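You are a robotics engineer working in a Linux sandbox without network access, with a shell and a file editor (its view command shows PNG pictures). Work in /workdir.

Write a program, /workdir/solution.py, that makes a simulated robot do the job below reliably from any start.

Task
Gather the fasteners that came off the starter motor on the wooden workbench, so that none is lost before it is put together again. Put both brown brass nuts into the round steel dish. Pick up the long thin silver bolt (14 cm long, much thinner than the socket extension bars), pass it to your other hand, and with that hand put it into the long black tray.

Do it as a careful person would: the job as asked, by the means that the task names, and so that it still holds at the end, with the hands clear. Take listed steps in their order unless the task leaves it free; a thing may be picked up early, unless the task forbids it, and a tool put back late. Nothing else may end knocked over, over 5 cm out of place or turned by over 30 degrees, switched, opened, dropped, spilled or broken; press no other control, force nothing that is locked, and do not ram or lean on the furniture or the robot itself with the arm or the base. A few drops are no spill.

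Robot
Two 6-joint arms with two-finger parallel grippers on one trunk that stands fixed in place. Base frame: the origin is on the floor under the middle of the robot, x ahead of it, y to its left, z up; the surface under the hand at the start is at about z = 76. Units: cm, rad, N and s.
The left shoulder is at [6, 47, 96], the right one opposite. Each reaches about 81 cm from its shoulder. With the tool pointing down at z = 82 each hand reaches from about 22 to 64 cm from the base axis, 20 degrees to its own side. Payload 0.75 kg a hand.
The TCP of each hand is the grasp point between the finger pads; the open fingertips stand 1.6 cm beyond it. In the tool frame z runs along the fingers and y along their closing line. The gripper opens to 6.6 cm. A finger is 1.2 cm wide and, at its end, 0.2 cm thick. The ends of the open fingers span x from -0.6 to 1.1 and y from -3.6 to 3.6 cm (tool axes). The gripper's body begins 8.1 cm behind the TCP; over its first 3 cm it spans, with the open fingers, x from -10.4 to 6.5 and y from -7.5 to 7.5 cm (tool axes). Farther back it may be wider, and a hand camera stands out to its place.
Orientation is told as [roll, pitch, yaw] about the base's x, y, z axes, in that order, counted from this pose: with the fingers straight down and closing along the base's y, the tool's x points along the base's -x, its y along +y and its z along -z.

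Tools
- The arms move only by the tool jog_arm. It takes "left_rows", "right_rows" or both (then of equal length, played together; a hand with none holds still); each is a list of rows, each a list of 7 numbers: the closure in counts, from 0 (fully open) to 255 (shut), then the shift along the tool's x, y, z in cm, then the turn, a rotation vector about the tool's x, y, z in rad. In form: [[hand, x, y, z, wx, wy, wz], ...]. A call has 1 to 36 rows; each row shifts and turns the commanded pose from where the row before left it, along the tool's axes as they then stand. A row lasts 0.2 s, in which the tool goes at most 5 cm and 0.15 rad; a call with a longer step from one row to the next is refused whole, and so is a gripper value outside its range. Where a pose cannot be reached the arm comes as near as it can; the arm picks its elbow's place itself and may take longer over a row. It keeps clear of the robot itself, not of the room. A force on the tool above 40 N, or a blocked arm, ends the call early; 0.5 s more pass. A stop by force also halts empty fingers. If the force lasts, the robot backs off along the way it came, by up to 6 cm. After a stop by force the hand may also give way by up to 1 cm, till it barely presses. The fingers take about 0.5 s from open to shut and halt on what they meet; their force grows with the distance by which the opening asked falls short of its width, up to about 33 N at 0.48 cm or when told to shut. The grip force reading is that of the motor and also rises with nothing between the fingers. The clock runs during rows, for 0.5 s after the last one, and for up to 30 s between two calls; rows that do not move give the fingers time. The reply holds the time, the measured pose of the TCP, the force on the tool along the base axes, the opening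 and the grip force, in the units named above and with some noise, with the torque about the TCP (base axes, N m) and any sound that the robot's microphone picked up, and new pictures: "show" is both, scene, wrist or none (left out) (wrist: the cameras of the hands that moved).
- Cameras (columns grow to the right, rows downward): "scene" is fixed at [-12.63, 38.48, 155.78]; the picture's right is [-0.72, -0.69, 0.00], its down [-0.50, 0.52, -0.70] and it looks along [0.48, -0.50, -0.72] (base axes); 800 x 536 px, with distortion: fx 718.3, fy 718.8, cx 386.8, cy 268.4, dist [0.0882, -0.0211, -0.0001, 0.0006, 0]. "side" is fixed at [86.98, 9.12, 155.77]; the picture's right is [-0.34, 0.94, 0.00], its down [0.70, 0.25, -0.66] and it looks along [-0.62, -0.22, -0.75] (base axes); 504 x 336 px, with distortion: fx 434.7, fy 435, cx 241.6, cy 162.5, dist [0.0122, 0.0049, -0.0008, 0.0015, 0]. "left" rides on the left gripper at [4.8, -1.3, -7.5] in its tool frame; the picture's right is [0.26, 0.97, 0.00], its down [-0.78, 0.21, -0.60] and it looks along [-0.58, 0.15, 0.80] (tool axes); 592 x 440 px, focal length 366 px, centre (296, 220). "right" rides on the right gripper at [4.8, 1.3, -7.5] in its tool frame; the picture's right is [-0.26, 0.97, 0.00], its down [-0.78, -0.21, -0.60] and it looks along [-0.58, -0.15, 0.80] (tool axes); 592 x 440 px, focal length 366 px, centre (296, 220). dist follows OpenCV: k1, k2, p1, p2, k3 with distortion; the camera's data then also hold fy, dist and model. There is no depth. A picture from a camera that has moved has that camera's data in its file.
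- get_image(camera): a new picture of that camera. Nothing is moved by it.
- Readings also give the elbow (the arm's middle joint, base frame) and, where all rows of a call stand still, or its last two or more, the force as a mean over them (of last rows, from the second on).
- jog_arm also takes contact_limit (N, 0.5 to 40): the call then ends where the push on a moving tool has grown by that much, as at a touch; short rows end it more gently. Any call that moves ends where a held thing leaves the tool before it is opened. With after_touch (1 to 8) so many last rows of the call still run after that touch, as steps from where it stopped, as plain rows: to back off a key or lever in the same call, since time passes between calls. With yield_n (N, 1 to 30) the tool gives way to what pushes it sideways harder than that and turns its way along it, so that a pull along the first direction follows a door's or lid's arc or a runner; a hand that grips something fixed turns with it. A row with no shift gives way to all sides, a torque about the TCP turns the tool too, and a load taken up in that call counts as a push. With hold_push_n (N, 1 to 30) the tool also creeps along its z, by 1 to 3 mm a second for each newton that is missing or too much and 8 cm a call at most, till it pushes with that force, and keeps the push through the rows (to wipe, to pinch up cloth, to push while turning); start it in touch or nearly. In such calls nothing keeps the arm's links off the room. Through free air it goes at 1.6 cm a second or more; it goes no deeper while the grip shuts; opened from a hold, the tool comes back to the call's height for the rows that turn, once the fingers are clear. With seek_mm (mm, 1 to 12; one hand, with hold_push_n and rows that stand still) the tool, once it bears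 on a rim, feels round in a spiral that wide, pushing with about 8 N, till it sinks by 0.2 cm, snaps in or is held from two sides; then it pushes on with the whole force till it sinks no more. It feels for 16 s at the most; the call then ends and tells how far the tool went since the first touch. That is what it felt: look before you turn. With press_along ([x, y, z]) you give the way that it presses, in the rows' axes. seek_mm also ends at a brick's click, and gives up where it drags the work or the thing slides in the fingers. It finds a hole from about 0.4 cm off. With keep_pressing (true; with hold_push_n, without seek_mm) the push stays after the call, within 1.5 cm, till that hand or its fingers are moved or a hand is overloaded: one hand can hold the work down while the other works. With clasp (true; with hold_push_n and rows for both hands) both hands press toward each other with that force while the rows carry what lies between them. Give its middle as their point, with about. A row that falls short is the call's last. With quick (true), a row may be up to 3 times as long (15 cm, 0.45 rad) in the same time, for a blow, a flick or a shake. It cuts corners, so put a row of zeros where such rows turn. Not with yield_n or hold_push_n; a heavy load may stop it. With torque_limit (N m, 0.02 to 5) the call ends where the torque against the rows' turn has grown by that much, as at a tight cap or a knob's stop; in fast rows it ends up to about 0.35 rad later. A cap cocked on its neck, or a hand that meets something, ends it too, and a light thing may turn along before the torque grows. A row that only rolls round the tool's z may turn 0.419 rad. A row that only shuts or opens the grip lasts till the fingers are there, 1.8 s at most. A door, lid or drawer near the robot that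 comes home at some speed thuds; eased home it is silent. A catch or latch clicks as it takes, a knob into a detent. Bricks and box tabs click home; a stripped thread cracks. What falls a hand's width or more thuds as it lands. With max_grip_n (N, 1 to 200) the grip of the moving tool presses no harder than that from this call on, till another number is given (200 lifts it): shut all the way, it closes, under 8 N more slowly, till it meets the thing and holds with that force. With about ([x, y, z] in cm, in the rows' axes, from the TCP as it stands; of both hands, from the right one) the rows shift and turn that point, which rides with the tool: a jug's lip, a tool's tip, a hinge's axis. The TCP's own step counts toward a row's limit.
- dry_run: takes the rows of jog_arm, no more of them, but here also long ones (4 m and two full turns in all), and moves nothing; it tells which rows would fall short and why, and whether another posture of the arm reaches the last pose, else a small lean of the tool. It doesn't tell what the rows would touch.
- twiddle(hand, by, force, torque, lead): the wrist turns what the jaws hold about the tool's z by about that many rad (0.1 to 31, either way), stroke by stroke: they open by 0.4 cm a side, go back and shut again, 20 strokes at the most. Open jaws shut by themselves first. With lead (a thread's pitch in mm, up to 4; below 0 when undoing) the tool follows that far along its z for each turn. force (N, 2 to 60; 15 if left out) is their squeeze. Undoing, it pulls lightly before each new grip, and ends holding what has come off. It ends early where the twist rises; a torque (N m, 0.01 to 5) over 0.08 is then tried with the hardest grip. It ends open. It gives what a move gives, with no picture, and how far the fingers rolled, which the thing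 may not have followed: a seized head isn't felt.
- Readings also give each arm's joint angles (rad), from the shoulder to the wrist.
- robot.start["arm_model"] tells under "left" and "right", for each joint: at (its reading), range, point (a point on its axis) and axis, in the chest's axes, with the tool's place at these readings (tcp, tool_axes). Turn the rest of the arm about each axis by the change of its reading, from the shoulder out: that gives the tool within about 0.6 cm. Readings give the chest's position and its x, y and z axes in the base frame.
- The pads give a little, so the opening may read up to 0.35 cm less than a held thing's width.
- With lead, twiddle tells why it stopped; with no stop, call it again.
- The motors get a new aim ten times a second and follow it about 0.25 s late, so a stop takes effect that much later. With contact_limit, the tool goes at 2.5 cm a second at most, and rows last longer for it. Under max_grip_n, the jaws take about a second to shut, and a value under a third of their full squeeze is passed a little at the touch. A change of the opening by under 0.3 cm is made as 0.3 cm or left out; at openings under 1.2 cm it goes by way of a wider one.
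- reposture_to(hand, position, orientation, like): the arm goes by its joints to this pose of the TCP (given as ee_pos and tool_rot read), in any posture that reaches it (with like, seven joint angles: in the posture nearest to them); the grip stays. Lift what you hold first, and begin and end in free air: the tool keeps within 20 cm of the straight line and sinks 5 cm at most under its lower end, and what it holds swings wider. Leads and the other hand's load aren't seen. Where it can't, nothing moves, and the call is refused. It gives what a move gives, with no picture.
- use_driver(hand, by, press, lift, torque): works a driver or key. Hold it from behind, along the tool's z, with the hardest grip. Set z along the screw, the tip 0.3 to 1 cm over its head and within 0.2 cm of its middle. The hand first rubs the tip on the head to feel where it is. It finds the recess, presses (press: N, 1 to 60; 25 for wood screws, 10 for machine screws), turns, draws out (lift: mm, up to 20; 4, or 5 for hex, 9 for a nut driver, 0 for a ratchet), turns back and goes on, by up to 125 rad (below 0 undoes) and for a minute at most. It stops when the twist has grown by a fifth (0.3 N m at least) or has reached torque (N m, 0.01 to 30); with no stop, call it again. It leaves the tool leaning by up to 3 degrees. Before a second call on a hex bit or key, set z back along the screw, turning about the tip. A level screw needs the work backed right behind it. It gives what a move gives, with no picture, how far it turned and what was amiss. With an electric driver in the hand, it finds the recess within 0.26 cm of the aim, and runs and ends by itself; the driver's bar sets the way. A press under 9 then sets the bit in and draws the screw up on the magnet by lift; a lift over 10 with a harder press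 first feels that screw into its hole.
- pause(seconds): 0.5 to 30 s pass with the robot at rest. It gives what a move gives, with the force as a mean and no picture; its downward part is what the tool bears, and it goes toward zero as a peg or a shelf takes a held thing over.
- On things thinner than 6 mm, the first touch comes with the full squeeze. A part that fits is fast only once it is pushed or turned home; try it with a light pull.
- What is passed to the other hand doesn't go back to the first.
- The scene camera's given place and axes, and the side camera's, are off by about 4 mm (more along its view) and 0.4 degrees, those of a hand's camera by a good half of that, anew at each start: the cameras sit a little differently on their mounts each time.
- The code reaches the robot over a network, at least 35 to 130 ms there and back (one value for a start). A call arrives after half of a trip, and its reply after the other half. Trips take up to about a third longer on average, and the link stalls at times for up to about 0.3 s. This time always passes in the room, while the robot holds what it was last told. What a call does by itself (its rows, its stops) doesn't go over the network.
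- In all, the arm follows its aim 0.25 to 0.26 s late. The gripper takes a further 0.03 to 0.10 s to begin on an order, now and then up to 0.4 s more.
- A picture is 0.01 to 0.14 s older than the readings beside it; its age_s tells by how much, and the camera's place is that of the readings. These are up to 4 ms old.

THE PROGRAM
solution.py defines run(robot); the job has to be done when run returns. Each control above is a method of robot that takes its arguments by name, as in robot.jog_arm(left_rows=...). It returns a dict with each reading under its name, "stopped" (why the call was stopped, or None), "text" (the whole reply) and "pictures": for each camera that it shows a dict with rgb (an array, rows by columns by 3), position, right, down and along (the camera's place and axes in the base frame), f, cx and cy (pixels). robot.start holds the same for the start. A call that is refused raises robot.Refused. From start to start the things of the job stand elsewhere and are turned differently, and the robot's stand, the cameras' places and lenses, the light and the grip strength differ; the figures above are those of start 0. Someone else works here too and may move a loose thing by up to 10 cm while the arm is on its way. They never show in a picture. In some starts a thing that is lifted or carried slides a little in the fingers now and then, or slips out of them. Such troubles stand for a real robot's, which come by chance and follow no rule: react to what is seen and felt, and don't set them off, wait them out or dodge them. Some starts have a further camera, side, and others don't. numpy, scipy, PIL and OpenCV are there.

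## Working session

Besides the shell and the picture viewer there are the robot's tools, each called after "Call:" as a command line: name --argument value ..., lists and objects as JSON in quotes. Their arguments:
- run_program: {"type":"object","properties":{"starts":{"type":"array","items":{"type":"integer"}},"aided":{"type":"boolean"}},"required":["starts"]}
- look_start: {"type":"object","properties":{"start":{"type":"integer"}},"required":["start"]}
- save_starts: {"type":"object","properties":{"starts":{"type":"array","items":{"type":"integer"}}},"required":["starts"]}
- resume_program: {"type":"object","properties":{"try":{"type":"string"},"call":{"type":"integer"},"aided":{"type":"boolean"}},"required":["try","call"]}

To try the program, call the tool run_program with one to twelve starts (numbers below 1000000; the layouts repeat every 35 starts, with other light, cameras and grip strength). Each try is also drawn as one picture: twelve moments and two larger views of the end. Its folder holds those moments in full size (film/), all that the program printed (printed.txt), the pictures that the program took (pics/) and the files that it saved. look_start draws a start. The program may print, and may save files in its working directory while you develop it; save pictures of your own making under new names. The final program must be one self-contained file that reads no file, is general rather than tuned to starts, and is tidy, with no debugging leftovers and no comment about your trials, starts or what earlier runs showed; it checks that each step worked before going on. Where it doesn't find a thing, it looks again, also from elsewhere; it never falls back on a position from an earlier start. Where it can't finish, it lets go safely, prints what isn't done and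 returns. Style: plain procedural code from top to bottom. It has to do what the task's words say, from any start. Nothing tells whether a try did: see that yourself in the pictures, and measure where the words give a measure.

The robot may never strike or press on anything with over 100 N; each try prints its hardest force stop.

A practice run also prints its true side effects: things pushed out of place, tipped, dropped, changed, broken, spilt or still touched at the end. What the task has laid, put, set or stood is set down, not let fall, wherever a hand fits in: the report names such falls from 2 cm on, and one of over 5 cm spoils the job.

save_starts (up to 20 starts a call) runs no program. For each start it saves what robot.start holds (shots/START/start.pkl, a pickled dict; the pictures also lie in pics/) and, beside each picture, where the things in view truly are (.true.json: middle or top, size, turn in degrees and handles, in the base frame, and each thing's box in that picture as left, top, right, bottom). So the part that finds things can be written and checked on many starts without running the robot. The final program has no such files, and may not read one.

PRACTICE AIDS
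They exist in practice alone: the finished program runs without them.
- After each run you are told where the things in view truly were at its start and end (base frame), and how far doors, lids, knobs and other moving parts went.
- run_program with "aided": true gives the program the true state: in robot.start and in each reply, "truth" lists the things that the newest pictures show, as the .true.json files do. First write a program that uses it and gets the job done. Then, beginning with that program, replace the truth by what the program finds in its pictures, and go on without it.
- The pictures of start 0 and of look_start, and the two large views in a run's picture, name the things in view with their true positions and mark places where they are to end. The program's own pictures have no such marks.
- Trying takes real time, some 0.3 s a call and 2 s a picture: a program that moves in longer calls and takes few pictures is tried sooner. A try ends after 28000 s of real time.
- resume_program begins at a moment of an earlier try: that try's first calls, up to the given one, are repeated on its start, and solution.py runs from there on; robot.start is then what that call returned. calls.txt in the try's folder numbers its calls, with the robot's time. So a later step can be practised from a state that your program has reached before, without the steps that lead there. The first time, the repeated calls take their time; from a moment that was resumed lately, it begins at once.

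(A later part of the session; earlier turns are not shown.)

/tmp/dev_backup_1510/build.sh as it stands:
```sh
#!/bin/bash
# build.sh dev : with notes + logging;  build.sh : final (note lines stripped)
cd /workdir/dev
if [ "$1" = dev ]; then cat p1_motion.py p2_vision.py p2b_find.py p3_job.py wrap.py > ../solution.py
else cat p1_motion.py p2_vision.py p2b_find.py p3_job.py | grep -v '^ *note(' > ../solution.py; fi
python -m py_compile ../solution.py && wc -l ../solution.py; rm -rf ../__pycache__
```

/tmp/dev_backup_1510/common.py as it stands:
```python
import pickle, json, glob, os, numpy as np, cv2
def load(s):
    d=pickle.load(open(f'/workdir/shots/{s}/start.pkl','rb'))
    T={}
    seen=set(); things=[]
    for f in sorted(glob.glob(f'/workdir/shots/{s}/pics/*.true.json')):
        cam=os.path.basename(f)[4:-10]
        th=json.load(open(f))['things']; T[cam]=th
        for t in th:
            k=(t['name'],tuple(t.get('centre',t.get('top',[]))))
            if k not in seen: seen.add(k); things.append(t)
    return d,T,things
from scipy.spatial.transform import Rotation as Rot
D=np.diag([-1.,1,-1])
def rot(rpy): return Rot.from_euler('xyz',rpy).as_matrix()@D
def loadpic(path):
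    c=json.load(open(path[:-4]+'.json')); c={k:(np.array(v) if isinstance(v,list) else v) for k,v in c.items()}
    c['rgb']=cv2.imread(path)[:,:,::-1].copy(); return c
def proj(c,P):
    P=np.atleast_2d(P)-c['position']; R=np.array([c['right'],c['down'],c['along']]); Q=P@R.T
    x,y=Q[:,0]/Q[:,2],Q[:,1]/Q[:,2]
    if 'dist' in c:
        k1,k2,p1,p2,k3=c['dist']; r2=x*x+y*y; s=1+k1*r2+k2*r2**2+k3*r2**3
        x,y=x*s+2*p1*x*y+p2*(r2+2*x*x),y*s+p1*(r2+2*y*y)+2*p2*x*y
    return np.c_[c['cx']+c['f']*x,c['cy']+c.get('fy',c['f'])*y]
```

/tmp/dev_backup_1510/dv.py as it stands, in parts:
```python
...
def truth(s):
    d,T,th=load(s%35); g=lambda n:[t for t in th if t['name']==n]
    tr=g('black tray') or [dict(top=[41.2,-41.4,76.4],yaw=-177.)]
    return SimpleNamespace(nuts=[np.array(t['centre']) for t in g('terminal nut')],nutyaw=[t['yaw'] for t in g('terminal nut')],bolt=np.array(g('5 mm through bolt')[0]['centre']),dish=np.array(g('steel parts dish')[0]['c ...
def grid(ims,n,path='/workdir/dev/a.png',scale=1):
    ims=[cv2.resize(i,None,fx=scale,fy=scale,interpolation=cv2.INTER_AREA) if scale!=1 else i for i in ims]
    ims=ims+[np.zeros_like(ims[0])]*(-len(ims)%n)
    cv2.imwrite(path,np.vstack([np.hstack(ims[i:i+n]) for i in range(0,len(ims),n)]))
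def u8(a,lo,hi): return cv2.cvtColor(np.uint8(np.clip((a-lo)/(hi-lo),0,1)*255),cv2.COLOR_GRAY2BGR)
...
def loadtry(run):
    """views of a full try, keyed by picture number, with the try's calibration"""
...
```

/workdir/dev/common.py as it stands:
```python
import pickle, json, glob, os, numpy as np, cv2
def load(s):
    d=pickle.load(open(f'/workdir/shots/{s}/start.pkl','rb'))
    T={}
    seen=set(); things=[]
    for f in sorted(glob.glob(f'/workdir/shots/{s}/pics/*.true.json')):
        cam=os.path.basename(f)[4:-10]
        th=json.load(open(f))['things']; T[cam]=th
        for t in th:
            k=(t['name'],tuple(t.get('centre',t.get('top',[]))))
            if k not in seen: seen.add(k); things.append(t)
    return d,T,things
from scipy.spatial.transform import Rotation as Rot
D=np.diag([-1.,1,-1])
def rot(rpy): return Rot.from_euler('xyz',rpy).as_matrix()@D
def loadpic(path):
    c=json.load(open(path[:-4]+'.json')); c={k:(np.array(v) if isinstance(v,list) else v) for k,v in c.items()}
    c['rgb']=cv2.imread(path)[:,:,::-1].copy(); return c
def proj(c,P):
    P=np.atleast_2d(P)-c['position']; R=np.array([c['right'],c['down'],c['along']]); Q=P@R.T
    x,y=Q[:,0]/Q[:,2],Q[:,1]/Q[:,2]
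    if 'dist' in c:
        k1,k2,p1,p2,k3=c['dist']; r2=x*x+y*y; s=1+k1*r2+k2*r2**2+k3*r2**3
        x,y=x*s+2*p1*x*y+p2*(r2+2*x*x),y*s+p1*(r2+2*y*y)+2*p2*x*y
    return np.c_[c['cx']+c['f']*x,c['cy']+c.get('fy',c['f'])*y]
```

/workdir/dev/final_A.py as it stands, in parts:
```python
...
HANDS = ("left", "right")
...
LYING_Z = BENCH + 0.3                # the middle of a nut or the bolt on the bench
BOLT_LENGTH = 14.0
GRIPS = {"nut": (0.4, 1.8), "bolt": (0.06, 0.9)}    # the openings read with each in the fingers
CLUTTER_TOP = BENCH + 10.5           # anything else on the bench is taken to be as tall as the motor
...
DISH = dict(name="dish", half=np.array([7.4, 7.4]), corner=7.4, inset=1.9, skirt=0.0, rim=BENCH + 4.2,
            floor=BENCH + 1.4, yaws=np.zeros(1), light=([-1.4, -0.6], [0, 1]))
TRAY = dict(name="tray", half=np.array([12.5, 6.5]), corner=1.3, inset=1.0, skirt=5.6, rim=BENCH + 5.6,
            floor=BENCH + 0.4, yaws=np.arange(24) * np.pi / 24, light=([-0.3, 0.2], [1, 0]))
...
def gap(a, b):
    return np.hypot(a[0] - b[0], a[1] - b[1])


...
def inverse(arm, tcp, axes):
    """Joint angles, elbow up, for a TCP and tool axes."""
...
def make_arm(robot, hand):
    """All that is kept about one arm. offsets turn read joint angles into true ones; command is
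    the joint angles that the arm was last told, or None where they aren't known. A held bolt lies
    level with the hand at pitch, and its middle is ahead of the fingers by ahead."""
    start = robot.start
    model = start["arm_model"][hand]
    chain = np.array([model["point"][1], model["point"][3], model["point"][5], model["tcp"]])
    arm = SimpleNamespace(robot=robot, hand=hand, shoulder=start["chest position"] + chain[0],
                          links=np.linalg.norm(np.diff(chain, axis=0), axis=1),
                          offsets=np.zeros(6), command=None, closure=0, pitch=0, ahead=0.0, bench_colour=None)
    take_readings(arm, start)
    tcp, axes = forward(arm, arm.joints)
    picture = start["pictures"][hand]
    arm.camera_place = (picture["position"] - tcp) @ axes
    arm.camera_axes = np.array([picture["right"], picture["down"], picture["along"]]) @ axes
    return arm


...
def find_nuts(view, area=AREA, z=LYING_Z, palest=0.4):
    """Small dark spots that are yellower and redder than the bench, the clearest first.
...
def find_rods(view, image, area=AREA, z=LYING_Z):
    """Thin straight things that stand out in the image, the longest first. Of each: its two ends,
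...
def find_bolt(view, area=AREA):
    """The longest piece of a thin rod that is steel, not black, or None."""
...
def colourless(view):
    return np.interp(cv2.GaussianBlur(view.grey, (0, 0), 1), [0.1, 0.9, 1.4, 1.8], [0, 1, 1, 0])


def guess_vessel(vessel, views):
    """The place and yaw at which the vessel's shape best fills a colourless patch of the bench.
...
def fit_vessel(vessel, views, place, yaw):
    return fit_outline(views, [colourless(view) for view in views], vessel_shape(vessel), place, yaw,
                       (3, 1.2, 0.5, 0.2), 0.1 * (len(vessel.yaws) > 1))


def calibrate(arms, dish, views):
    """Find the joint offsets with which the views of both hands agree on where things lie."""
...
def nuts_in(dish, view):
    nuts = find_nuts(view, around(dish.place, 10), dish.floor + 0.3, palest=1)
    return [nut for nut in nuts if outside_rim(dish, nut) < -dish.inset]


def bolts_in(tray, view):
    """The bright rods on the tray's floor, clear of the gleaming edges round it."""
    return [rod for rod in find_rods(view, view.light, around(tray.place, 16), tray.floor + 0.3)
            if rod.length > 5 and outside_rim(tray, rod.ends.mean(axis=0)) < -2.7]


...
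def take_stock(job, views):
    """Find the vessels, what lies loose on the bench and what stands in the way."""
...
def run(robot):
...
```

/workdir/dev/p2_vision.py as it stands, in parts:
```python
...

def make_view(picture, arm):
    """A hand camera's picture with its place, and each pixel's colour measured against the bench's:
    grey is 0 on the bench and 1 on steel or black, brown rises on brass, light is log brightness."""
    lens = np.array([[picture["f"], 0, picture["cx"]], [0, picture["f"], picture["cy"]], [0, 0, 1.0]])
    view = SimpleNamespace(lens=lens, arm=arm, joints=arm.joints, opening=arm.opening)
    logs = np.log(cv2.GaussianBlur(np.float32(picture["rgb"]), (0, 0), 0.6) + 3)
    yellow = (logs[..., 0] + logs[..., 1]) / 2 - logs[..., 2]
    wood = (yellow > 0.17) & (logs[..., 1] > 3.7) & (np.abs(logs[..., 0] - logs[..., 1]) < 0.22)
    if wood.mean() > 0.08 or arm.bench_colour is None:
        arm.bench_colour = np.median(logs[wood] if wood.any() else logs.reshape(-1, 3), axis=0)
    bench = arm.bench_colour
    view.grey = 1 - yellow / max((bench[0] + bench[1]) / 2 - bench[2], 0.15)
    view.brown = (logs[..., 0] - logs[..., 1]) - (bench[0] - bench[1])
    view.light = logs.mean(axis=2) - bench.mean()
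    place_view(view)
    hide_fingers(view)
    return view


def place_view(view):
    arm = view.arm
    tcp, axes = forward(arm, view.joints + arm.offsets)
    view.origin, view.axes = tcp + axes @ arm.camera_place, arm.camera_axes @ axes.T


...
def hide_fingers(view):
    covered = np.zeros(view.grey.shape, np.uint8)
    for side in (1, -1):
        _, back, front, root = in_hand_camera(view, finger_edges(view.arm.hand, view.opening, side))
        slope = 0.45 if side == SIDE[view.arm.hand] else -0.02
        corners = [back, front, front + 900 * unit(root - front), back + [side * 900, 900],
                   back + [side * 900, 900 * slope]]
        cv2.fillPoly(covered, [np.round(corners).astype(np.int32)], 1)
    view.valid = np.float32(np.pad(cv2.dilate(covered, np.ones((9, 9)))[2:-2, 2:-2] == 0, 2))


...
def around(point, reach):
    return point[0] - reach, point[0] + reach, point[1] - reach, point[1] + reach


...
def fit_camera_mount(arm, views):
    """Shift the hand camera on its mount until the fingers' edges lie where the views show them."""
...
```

View /workdir/dev/a.png

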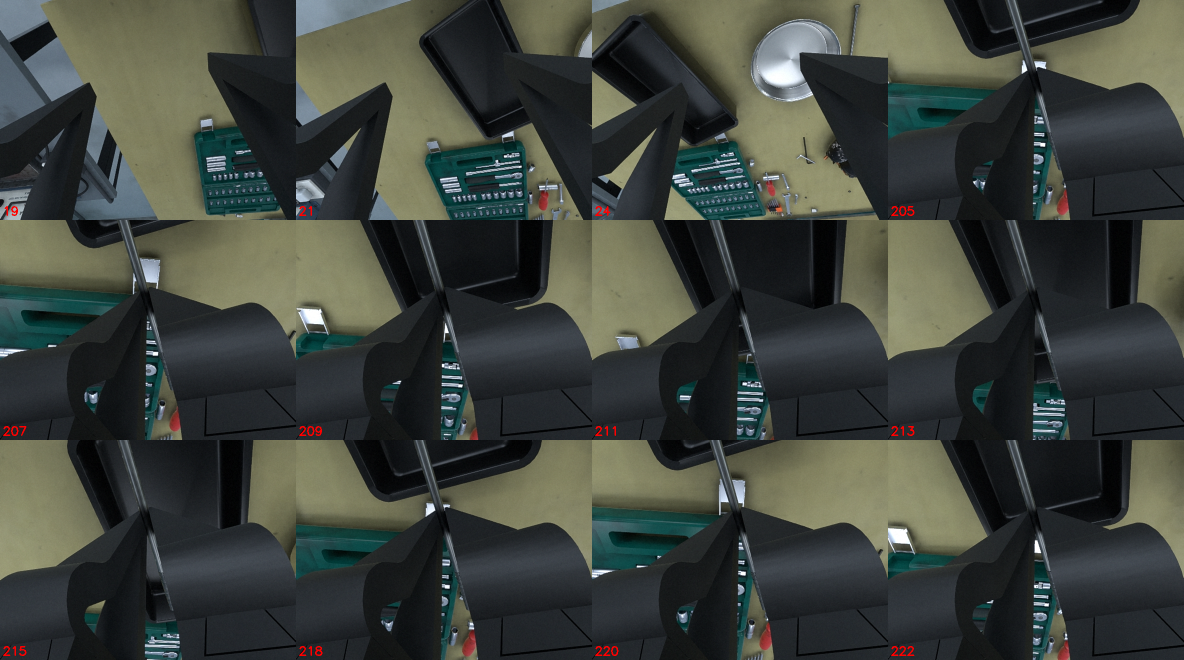

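```bash
cd /workdir; cat >> dev/dv.py <<'E'
import json
def loadfinal(run):
    """views of a final-build try, rebuilt from the pictures' json; calibrated from the first 9"""
    d,_,_=load(0); rb=SimpleNamespace(start=d); A={h:make_arm(rb,h) for h in HANDS}; V={}
    for f in sorted(glob.glob(f'/workdir/runs/{run}/pics/*.png')):
        n,h=f.split('/')[-1][:-4].split('_')
        if n=='000': continue
        j=json.load(open(f[:-4]+'.json')); j=j.get('camera',j); a=A[h]
        cam=np.array([j['right'],j['down'],j['along']]); axes=cam.T@a.camera_axes
        u,_,vt=np.linalg.svd(axes); axes=u@vt
        a.joints=inverse(a,np.array(j['position'])-axes@a.camera_place,axes)
        V[int(n)]=(dict(j,rgb=cv2.imread(f)[:,:,::-1].copy()),a,a.joints)
    def view(n,opening=6.6):
        p,a,q=V[n]; a.joints,a.opening=q,opening; v=make_view(p,a); v.rgb=p['rgb']; return v
    views=[view(n) for n in sorted(V)[:9]]
    job=SimpleNamespace(arms=list(A.values()),dish=SimpleNamespace(**DISH,place=None,yaw=0.),tray=SimpleNamespace(**TRAY,place=None,yaw=0.),nuts_done=[])
    for a in job.arms: fit_camera_mount(a,[v for v in views if v.arm is a])
    calibrate(job.arms,job.dish,views); take_stock(job,views)
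    return job,view,views
E
cat > dev/t14.py <<'E'
exec(open('/workdir/dev/dv.py').read())
job,view,views=loadfinal('021_start724985'); T=job.tray
print('survey',T.place,T.yaw,job.dish.place,job.nuts)
for ns in ((205,207,209,211,213,215),(218,220,222,224,226,228)):
    vs=[view(n,0.33) for n in ns]
    print('confirm',fit_vessel(T,vs[:1],T.place,T.yaw))
    g=guess_vessel(T,vs); fit=fit_vessel(T,vs,*g); print('guess',g,'scan',fit); T.place,T.yaw=fit.place,fit.yaw
E
head -c 300 runs/021_start724985/pics/205_right.json; echo; python dev/t14.py
```

```text
{"position": [46.47, -17.36, 97.04], "right": [-0.0654, 0.9972, 0.0365], "down": [0.8182, 0.0327, 0.574], "along": [0.5712, 0.0674, -0.8181], "f": 366.3, "cx": 296.0, "cy": 220.0, "age_s": 0.052}
survey [ 39.07 -19.63  76.  ] 0.34179938779914937 [39.1   3.33 76.  ] [array([51.63, 24.57, 76.3 ]), array([44.68, 18.77, 76.3 ])]
confirm namespace(place=array([ 39.07, -19.97,  76.  ]), yaw=np.float64(0.3317993877991493), seen=np.float64(0.2458333333333333), contrast=np.float64(0.40490139608942627))
guess (array([ 39.5, -19.5,  76. ]), np.float64(0.39269908169872414)) scan namespace(place=array([ 39.93, -19.67,  76.  ]), yaw=np.float64(0.33936574836539074), seen=np.float64(1.0541666666666667), contrast=np.float64(0.3565168280410591))
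confirm namespace(place=array([ 38.87, -19.27,  76.  ]), yaw=np.float64(0.3560324150320574), seen=np.float64(0.25), contrast=np.float64(0.3534556095524176))
guess (array([ 39. , -19.5,  76. ]), np.float64(0.39269908169872414)) scan namespace(place=array([ 38.63, -18.5 ,  76.  ]), yaw=np.float64(0.28603241503205745), seen=np.float64(0.9375), contrast=np.float64(0.26527406571422607))
```

```bash
cd /workdir; cat > dev/t14.py <<'E'
exec(open('/workdir/dev/dv.py').read())
job,view,views=loadfinal('021_start724985'); T=job.tray
print(fit_vessel(T,views,T.place,T.yaw))
ims=[]
for n,o in ((21,6.6),(205,.33),(211,.33)):
    v=view(n,o); print(n,'bench',np.exp(v.arm.bench_colour))
    tray=(v.light<-0.8)&(v.valid>0); tray[200:]=0
    print('  tray rgb',np.median(v.rgb[tray],0),'grey',np.percentile(v.grey[tray],[10,50,90]),'brown',np.percentile(v.brown[tray],[10,50,90]))
    green=(v.rgb[...,1]>1.6*v.rgb[...,0].astype(float))&(v.rgb[...,1]>30)
    print('  case rgb',np.median(v.rgb[green],0),'grey',np.percentile(v.grey[green],[10,50,90]),'brown',np.percentile(v.brown[green],[10,50,90]))
    ims.append(u8(colourless(v),0,1))
grid(ims,3,scale=0.5)
E
python dev/t14.py
```

```text
namespace(place=array([ 39. , -19.4,  76. ]), yaw=np.float64(0.3617993877991493), seen=np.float64(2.7166666666666663), contrast=np.float64(0.27009038181623507))
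21 bench [119.67 119.57  90.81]
  tray rgb [26. 30. 33.] grey [1.38 1.51 1.7 ] brown [-0.15 -0.1  -0.06]
  case rgb [14. 61. 61.] grey [2.39 3.31 4.74] brown [-2.14 -1.3  -0.71]
205 bench [135.22 134.96 102.43]
  tray rgb [17. 21. 24.] grey [1.36 1.62 2.31] brown [-0.89 -0.12 -0.06]
  case rgb [21. 72. 70.] grey [2.16 2.84 3.76] brown [-1.59 -1.1  -0.63]
211 bench [125.66 126.19  96.84]
  tray rgb [17. 20. 22.] grey [1.36 1.59 1.82] brown [-0.18 -0.11 -0.05]
  case rgb [18. 60. 61.] grey [2.33 3.1  4.72] brown [-2.03 -1.09 -0.62]
```

View /workdir/dev/a.png

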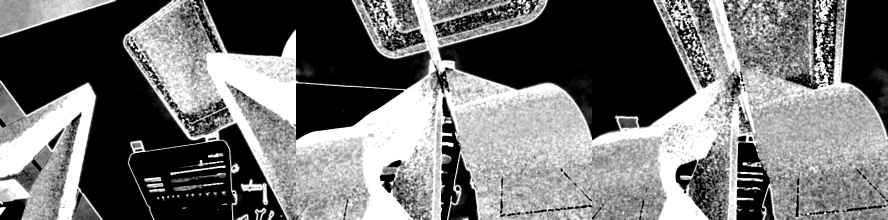

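```bash
cd /workdir; cat > dev/t15.py <<'E'
exec(open('/workdir/dev/dv.py').read())
import os
rows=[];seen=set()
for f in sorted(glob.glob('/workdir/runs/*/pics/000_left.png')+glob.glob('/workdir/runs/*/pics/000_right.png')+glob.glob('/workdir/shots/*/pics/*left.png')+glob.glob('/workdir/shots/*/pics/*right.png')):
    s=int(f.split('/')[3].split('start')[-1]); h='left' if 'left' in f else 'right'
    if (s,h) in seen: continue
    seen.add((s,h)); rgb=cv2.imread(f)[:,:,::-1]
    logs=np.log(cv2.GaussianBlur(np.float32(rgb),(0,0),0.6)+3); y=(logs[...,0]+logs[...,1])/2-logs[...,2]; rg=logs[...,0]-logs[...,1]
    wood=(y>0.17)&(logs[...,1]>3.7)&(np.abs(rg)<0.22); b=np.median(logs[wood],0)
    box=(slice(200,260),slice(10,60)) if h=='left' else (slice(200,260),slice(532,582))
    yb=(b[0]+b[1])/2-b[2]; yf=np.median(y[box])
    rows.append((s,h=='right',yb,yf,yb-yf,1-yf/yb,b[0]-b[1],np.median(rg[box])-(b[0]-b[1]),np.exp(b[1]),wood.mean()))
R=np.array(rows,float); print(len(R)); print('cols: yb yf diff grey rg brownf G woodshare')
for p in (0,1,5,25,50,75,95,99,100): print(p,np.percentile(R[:,2:],p,axis=0))
print(R[np.argsort(R[:,2])[:7]]); print(R[np.argsort(-R[:,2])[:3]]); print(np.corrcoef(R[:,2],R[:,4])[0,1])
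E
python dev/t15.py
```

```text
240
cols: yb yf diff grey rg brownf G woodshare
0 [ 0.22 -0.22  0.26  0.56 -0.13 -0.17 82.87  0.29]
1 [ 0.23 -0.18  0.28  0.62 -0.02 -0.16 89.04  0.33]
5 [ 0.29 -0.11  0.3   0.7   0.   -0.13 98.47  0.38]
25 [  0.36  -0.04   0.34   0.85   0.04  -0.11 113.01   0.43]
50 [  0.39   0.01   0.38   0.97   0.07  -0.1  126.49   0.51]
75 [  0.41   0.06   0.4    1.1    0.09  -0.09 140.58   0.64]
95 [  0.46   0.13   0.44   1.4    0.12  -0.07 160.51   0.68]
99 [  0.49   0.18   0.46   1.76   0.15  -0.05 180.33   0.69]
100 [  0.51   0.2    0.47   1.96   0.16  -0.05 222.78   0.77]
[[   127.        1.        0.22     -0.21      0.44      1.96     -0.13     -0.17    118.81      0.36]
 [     5.        1.        0.23     -0.16      0.39      1.69      0.01     -0.12    121.7       0.35]
 [    26.        1.        0.23     -0.1       0.33      1.45     -0.01     -0.12    149.39      0.44]
 [   197.        1.        0.24     -0.19      0.43      1.8      -0.       -0.15     99.11      0.37]
 [     5.        0.        0.24     -0.22      0.47      1.92     -0.02     -0.15    128.53      0.61]
 [654159.        0.        0.26     -0.1       0.36      1.4      -0.02     -0.1     159.28      0.61]
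 [724985.        1.        0.27     -0.14      0.41      1.54      0.       -0.12    134.29      0.32]]
[[ 32.     1.     0.51   0.11   0.4    0.79   0.13  -0.1  122.28   0.49]
 [ 58.     0.     0.49   0.17   0.32   0.65   0.13  -0.07 165.83   0.77]
 [ 19.     0.     0.49   0.19   0.3    0.61   0.13  -0.05 142.03   0.72]]
-0.3021899451564496
```

```bash
cd /workdir/dev; python - <<'E'
def sub(f,a,b):
    s=open(f).read(); assert s.count(a)==1,(f,a,s.count(a)); open(f,'w').write(s.replace(a,b))
s=open('p2_vision.py').read(); i=s.index('def make_view'); j=s.index('def place_view')
s=s[:i]+'''def yellowness(logs):
    return (logs[..., 0] + logs[..., 1]) / 2 - logs[..., 2]


def make_view(picture, arm):
    """A hand camera's picture with its place, and each pixel's colour measured against the bench's:
    grey is 0 on the bench and 1 on steel or black, brown rises on brass, light is log brightness."""
    logs = np.log(cv2.GaussianBlur(np.float32(picture["rgb"]), (0, 0), 0.6) + 3)
    lens = np.array([[picture["f"], 0, picture["cx"]], [0, picture["f"], picture["cy"]], [0, 0, 1.0]])
    view = SimpleNamespace(lens=lens, size=logs.shape[:2], arm=arm, joints=arm.joints, opening=arm.opening)
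    place_view(view)
    hide_fingers(view)
    if arm.black is None:
        # The fingers are black, so they show the camera's colour cast.
        covered = logs[view.valid == 0]
        arm.black = np.median(covered[covered[:, 1] <= np.median(covered[:, 1])], axis=0)
    wood = (yellowness(logs - arm.black) > WOOD_YELLOW / 2) & (logs[..., 1] > 3.7)
    if wood.mean() > 0.08 or arm.bench_colour is None:
        arm.bench_colour = np.median(logs[wood] if wood.any() else logs.reshape(-1, 3), axis=0)
    logs -= arm.bench_colour
    view.grey = -yellowness(logs) / WOOD_YELLOW
    view.brown = logs[..., 0] - logs[..., 1]
    view.light = logs.mean(axis=2)
    return view


'''+s[j:]
s=s.replace('np.zeros(view.grey.shape, np.uint8)','np.zeros(view.size, np.uint8)')
open('p2_vision.py','w').write(s)
sub('p1_motion.py','''BOLT_LENGTH = 14.0
''','''WOOD_YELLOW = 0.38                   # how much yellower the bench is than steel or black
BOLT_LENGTH = 14.0
''')
sub('p1_motion.py','''offsets=np.zeros(6), command=None, closure=0, pitch=0, ahead=0.0, bench_colour=None)''','''offsets=np.zeros(6), command=None, closure=0, pitch=0, ahead=0.0,
                          black=None, bench_colour=None)''')
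E
./build.sh; cat > reg.py <<'E'
# regression of the vision on logged tries: python reg.py program.py out.pkl
import sys,glob,pickle,multiprocessing as mp
exec(open('/workdir/dev/dv.py').read()); exec(open(sys.argv[1]).read()); cv2.setNumThreads(1)
def one(run):
    s=int(run.split('start')[1]); t=truth(s); o={}
    if run>='021': job,view,views=loadfinal(run); V={}
    else:
        log,A,V=loadtry(run); views=[V[n] for n in sorted(V)[:9]]
        job=SimpleNamespace(arms=list(A.values()),dish=SimpleNamespace(**DISH,place=None,yaw=0.),tray=SimpleNamespace(**TRAY,place=None,yaw=0.),nuts_done=[])
        take_stock(job,views)
    for ve in (job.dish,job.tray): o[ve.name]=fit_vessel(ve,views,ve.place,ve.yaw).contrast if ve.place is not None else -1
    o['err']=[gap(job.dish.place,t.dish) if job.dish.place is not None else 99,gap(job.tray.place,t.tray) if job.tray.place is not None else 99,max([min([gap(a,b) for b in job.nuts]+[99]) for a in t.nuts]),gap(job.bolt.mean(0),t.bolt) if job.bolt is not None else 99]
    S=[n for v in views for n in find_nuts(v)]; o['nuthits']=sum(min(gap(n,b) for b in t.nuts)<2.5 for n in S); o['nutfalse']=len(S)-o['nuthits']
    o['black']=[float(yellowness(a.bench_colour-a.black)) for a in job.arms] if 'yellowness' in globals() and hasattr(job.arms[0],'black') else []
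    o['views']={}
    for n in sorted(V)[9:]:
        v=V[n]
        if v.arm is None or job.dish.place is None or job.tray.place is None: continue
        if v.opening<1.5:
            ve=job.dish if v.opening>0.6 else job.tray; o['views'][n]=('confirm '+ve.name,fit_vessel(ve,[v],ve.place,ve.yaw).contrast); continue
        b=find_bolt(v); held=find_rods(v,np.clip(v.grey,0,1),around(np.array([37,5]),20),85.) if abs(v.axes[2,1])>0.4 and v.arm.hand=='right' and v.origin[2]<100 else []
        o['views'][n]=('see',len(find_nuts(v)),len(nuts_in(job.dish,v)),len(bolts_in(job.tray,v)),round(b.length) if b else 0,round(held[0].length) if held else 0)
    return run,o
runs=[r.split('/')[-1] for r in sorted(glob.glob('/workdir/runs/01[2469]_*')+glob.glob('/workdir/runs/021_*'))]
with mp.Pool(min(8,mp.cpu_count())) as p: pickle.dump(dict(p.map(one,runs,1)),open(sys.argv[2],'wb'))
E
nproc; export OMP_NUM_THREADS=1 OPENBLAS_NUM_THREADS=1; time python reg.py final_A.py /tmp/old.pkl; time python reg.py ../solution.py /tmp/new.pkl
```

```text
1139 ../solution.py
2
real	4m7.922s
user	6m58.126s
sys	0m14.641s

real	4m28.532s
user	7m56.562s
sys	0m28.004s
```

```bash
cd /workdir && ls -la dev runs | head -80 && md5sum solution.py dev/final_A.py && cat dev/reg.py
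```

```text
dev:
total 12816
drwxr-xr-x 2 agent agent    4096 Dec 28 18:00 .
drwxr-xr-x 7 agent agent    4096 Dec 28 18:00 ..
-rw-r--r-- 1 agent agent  306497 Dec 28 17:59 a.png
-rw-r--r-- 1 agent agent  355316 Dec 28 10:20 a_left.png
-rw-r--r-- 1 agent agent  515685 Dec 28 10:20 a_right.png
-rw-r--r-- 1 agent agent  485587 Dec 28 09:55 b.png
-rwxr-xr-x 1 agent agent     390 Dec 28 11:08 build.sh
-rw-r--r-- 1 agent agent    1179 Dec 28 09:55 common.py
-rw-r--r-- 1 agent agent    2380 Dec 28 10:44 cover.py
-rw-r--r-- 1 agent agent    3594 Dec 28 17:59 dv.py
-rw-r--r-- 1 agent agent     640 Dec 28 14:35 fault.py
-rw-r--r-- 1 agent agent   51905 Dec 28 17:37 final_A.py
-rw-r--r-- 1 agent agent    2226 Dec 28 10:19 fit_err.py
-rw-r--r-- 1 agent agent    2078 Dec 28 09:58 kin.py
-rw-r--r-- 1 agent agent    1595 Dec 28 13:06 lags.py
-rw-r--r-- 1 agent agent 2163452 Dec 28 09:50 m_left.png
-rw-r--r-- 1 agent agent 2947512 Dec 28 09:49 m_scene0.png
-rw-r--r-- 1 agent agent 3056275 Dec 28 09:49 m_scene1.png
-rw-r--r-- 1 agent agent 2776183 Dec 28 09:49 m_scene2.png
-rw-r--r-- 1 agent agent   12098 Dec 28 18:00 p1_motion.py
-rw-r--r-- 1 agent agent    6623 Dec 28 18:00 p2_vision.py
-rw-r--r-- 1 agent agent   10646 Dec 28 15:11 p2b_find.py
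-rw-r--r-- 1 agent agent   24096 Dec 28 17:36 p3_job.py
-rw-r--r-- 1 agent agent    2169 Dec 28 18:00 reg.py
-rw-r--r-- 1 agent agent    1068 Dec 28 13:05 replay.py
-rw-r--r-- 1 agent agent   32086 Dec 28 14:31 rows.pkl
-rw-r--r-- 1 agent agent     331 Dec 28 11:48 show.py
-rw-r--r-- 1 agent agent    2040 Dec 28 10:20 sift.py
-rw-r--r-- 1 agent agent    3102 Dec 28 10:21 sift2.py
-rw-r--r-- 1 agent agent   53321 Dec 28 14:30 solution_014.py
-rw-r--r-- 1 agent agent   53915 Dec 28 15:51 solution_016.py
-rw-r--r-- 1 agent agent   54335 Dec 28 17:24 solution_019.py
-rw-r--r-- 1 agent agent   52104 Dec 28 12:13 solution_prev.py
-rwxr-xr-x 1 agent agent     182 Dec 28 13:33 sum.sh
-rw-r--r-- 1 agent agent     580 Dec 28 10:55 t1.py
-rw-r--r-- 1 agent agent     617 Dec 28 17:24 t10.py
-rw-r--r-- 1 agent agent     746 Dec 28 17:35 t11.py
-rw-r--r-- 1 agent agent    1229 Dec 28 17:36 t12.py
-rw-r--r-- 1 agent agent     533 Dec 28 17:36 t13.py
-rw-r--r-- 1 agent agent     721 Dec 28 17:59 t14.py
-rw-r--r-- 1 agent agent    1184 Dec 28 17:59 t15.py
-rw-r--r-- 1 agent agent    1541 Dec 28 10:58 t2.py
-rw-r--r-- 1 agent agent    1437 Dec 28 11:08 t3.py
-rw-r--r-- 1 agent agent    1139 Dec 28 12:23 t4.py
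-rw-r--r-- 1 agent agent     409 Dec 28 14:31 t5.py
-rw-r--r-- 1 agent agent    1963 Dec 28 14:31 t6.py
-rw-r--r-- 1 agent agent    1485 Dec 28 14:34 t7.py
-rw-r--r-- 1 agent agent     550 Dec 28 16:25 t8.py
-rw-r--r-- 1 agent agent    1366 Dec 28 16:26 t9.py
-rw-r--r-- 1 agent agent    1261 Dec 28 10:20 tips.py
-rw-r--r-- 1 agent agent    1422 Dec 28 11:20 wrap.py

runs:
total 296
drwxr-xr-x 74 agent agent 4096 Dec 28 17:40 .
drwxr-xr-x  7 agent agent 4096 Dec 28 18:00 ..
drwxr-xr-x  4 agent agent 4096 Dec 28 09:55 003_start0
drwxr-xr-x  4 agent agent 4096 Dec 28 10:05 004_start14
drwxr-xr-x  4 agent agent 4096 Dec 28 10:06 004_start27
drwxr-xr-x  4 agent agent 4096 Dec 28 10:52 007_start11
drwxr-xr-x  4 agent agent 4096 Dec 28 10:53 007_start13
drwxr-xr-x  4 agent agent 4096 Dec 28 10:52 007_start15
drwxr-xr-x  4 agent agent 4096 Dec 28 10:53 007_start24
drwxr-xr-x  4 agent agent 4096 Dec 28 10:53 007_start47
drwxr-xr-x  4 agent agent 4096 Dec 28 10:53 007_start61
drwxr-xr-x  4 agent agent 4096 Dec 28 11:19 008_start0
drwxr-xr-x  4 agent agent 4096 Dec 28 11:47 009_start0
drwxr-xr-x  4 agent agent 4096 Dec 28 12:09 010_start15
drwxr-xr-x  4 agent agent 4096 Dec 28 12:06 010_start24
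drwxr-xr-x  4 agent agent 4096 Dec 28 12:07 010_start47
drwxr-xr-x  4 agent agent 4096 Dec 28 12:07 010_start7
drwxr-xr-x  3 agent agent 4096 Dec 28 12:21 011_start24
drwxr-xr-x  4 agent agent 4096 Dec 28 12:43 012_start15
drwxr-xr-x  4 agent agent 4096 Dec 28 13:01 012_start52
drwxr-xr-x  4 agent agent 4096 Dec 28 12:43 012_start7
drwxr-xr-x  4 agent agent 4096 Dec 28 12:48 012_start96
drwxr-xr-x  4 agent agent 4096 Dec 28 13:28 013_start52
drwxr-xr-x  4 agent agent 4096 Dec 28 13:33 013_start56
6574908cdba2fb6471411f83387b962d  solution.py
6abe4b88acc69a5083c2a16228ac61e7  dev/final_A.py
# regression of the vision on logged tries: python reg.py program.py out.pkl
import sys,glob,pickle,multiprocessing as mp
exec(open('/workdir/dev/dv.py').read()); exec(open(sys.argv[1]).read()); cv2.setNumThreads(1)
def one(run):
    s=int(run.split('start')[1]); t=truth(s); o={}
    if run>='021': job,view,views=loadfinal(run); V={}
    else:
        log,A,V=loadtry(run); views=[V[n] for n in sorted(V)[:9]]
        job=SimpleNamespace(arms=list(A.values()),dish=SimpleNamespace(**DISH,place=None,yaw=0.),tray=SimpleNamespace(**TRAY,place=None,yaw=0.),nuts_done=[])
        take_stock(job,views)
    for ve in (job.dish,job.tray): o[ve.name]=fit_vessel(ve,views,ve.place,ve.yaw).contrast if ve.place is not None else -1
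    o['err']=[gap(job.dish.place,t.dish) if job.dish.place is not None else 99,gap(job.tray.place,t.tray) if job.tray.place is not None else 99,max([min([gap(a,b) for b in job.nuts]+[99]) for a in t.nuts]),gap(job.bolt.mean(0),t.bolt) if job.bolt is not None else 99]
    S=[n for v in views for n in find_nuts(v)]; o['nuthits']=sum(min(gap(n,b) for b in t.nuts)<2.5 for n in S); o['nutfalse']=len(S)-o['nuthits']
    o['black']=[float(yellowness(a.bench_colour-a.black)) for a in job.arms] if 'yellowness' in globals() and hasattr(job.arms[0],'black') else []
    o['views']={}
    for n in sorted(V)[9:]:
        v=V[n]
        if v.arm is None or job.dish.place is None or job.tray.place is None: continue
        if v.opening<1.5:
            ve=job.dish if v.opening>0.6 else job.tray; o['views'][n]=('confirm '+ve.name,fit_vessel(ve,[v],ve.place,ve.yaw).contrast); continue
        b=find_bolt(v); held=find_rods(v,np.clip(v.grey,0,1),around(np.array([37,5]),20),85.) if abs(v.axes[2,1])>0.4 and v.arm.hand=='right' and v.origin[2]<100 else []
        o['views'][n]=('see',len(find_nuts(v)),len(nuts_in(job.dish,v)),len(bolts_in(job.tray,v)),round(b.length) if b else 0,round(held[0].length) if held else 0)
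    return run,o
runs=[r.split('/')[-1] for r in sorted(glob.glob('/workdir/runs/01[2469]_*')+glob.glob('/workdir/runs/021_*'))]
with mp.Pool(min(8,mp.cpu_count())) as p: pickle.dump(dict(p.map(one,runs,1)),open(sys.argv[2],'wb'))
```

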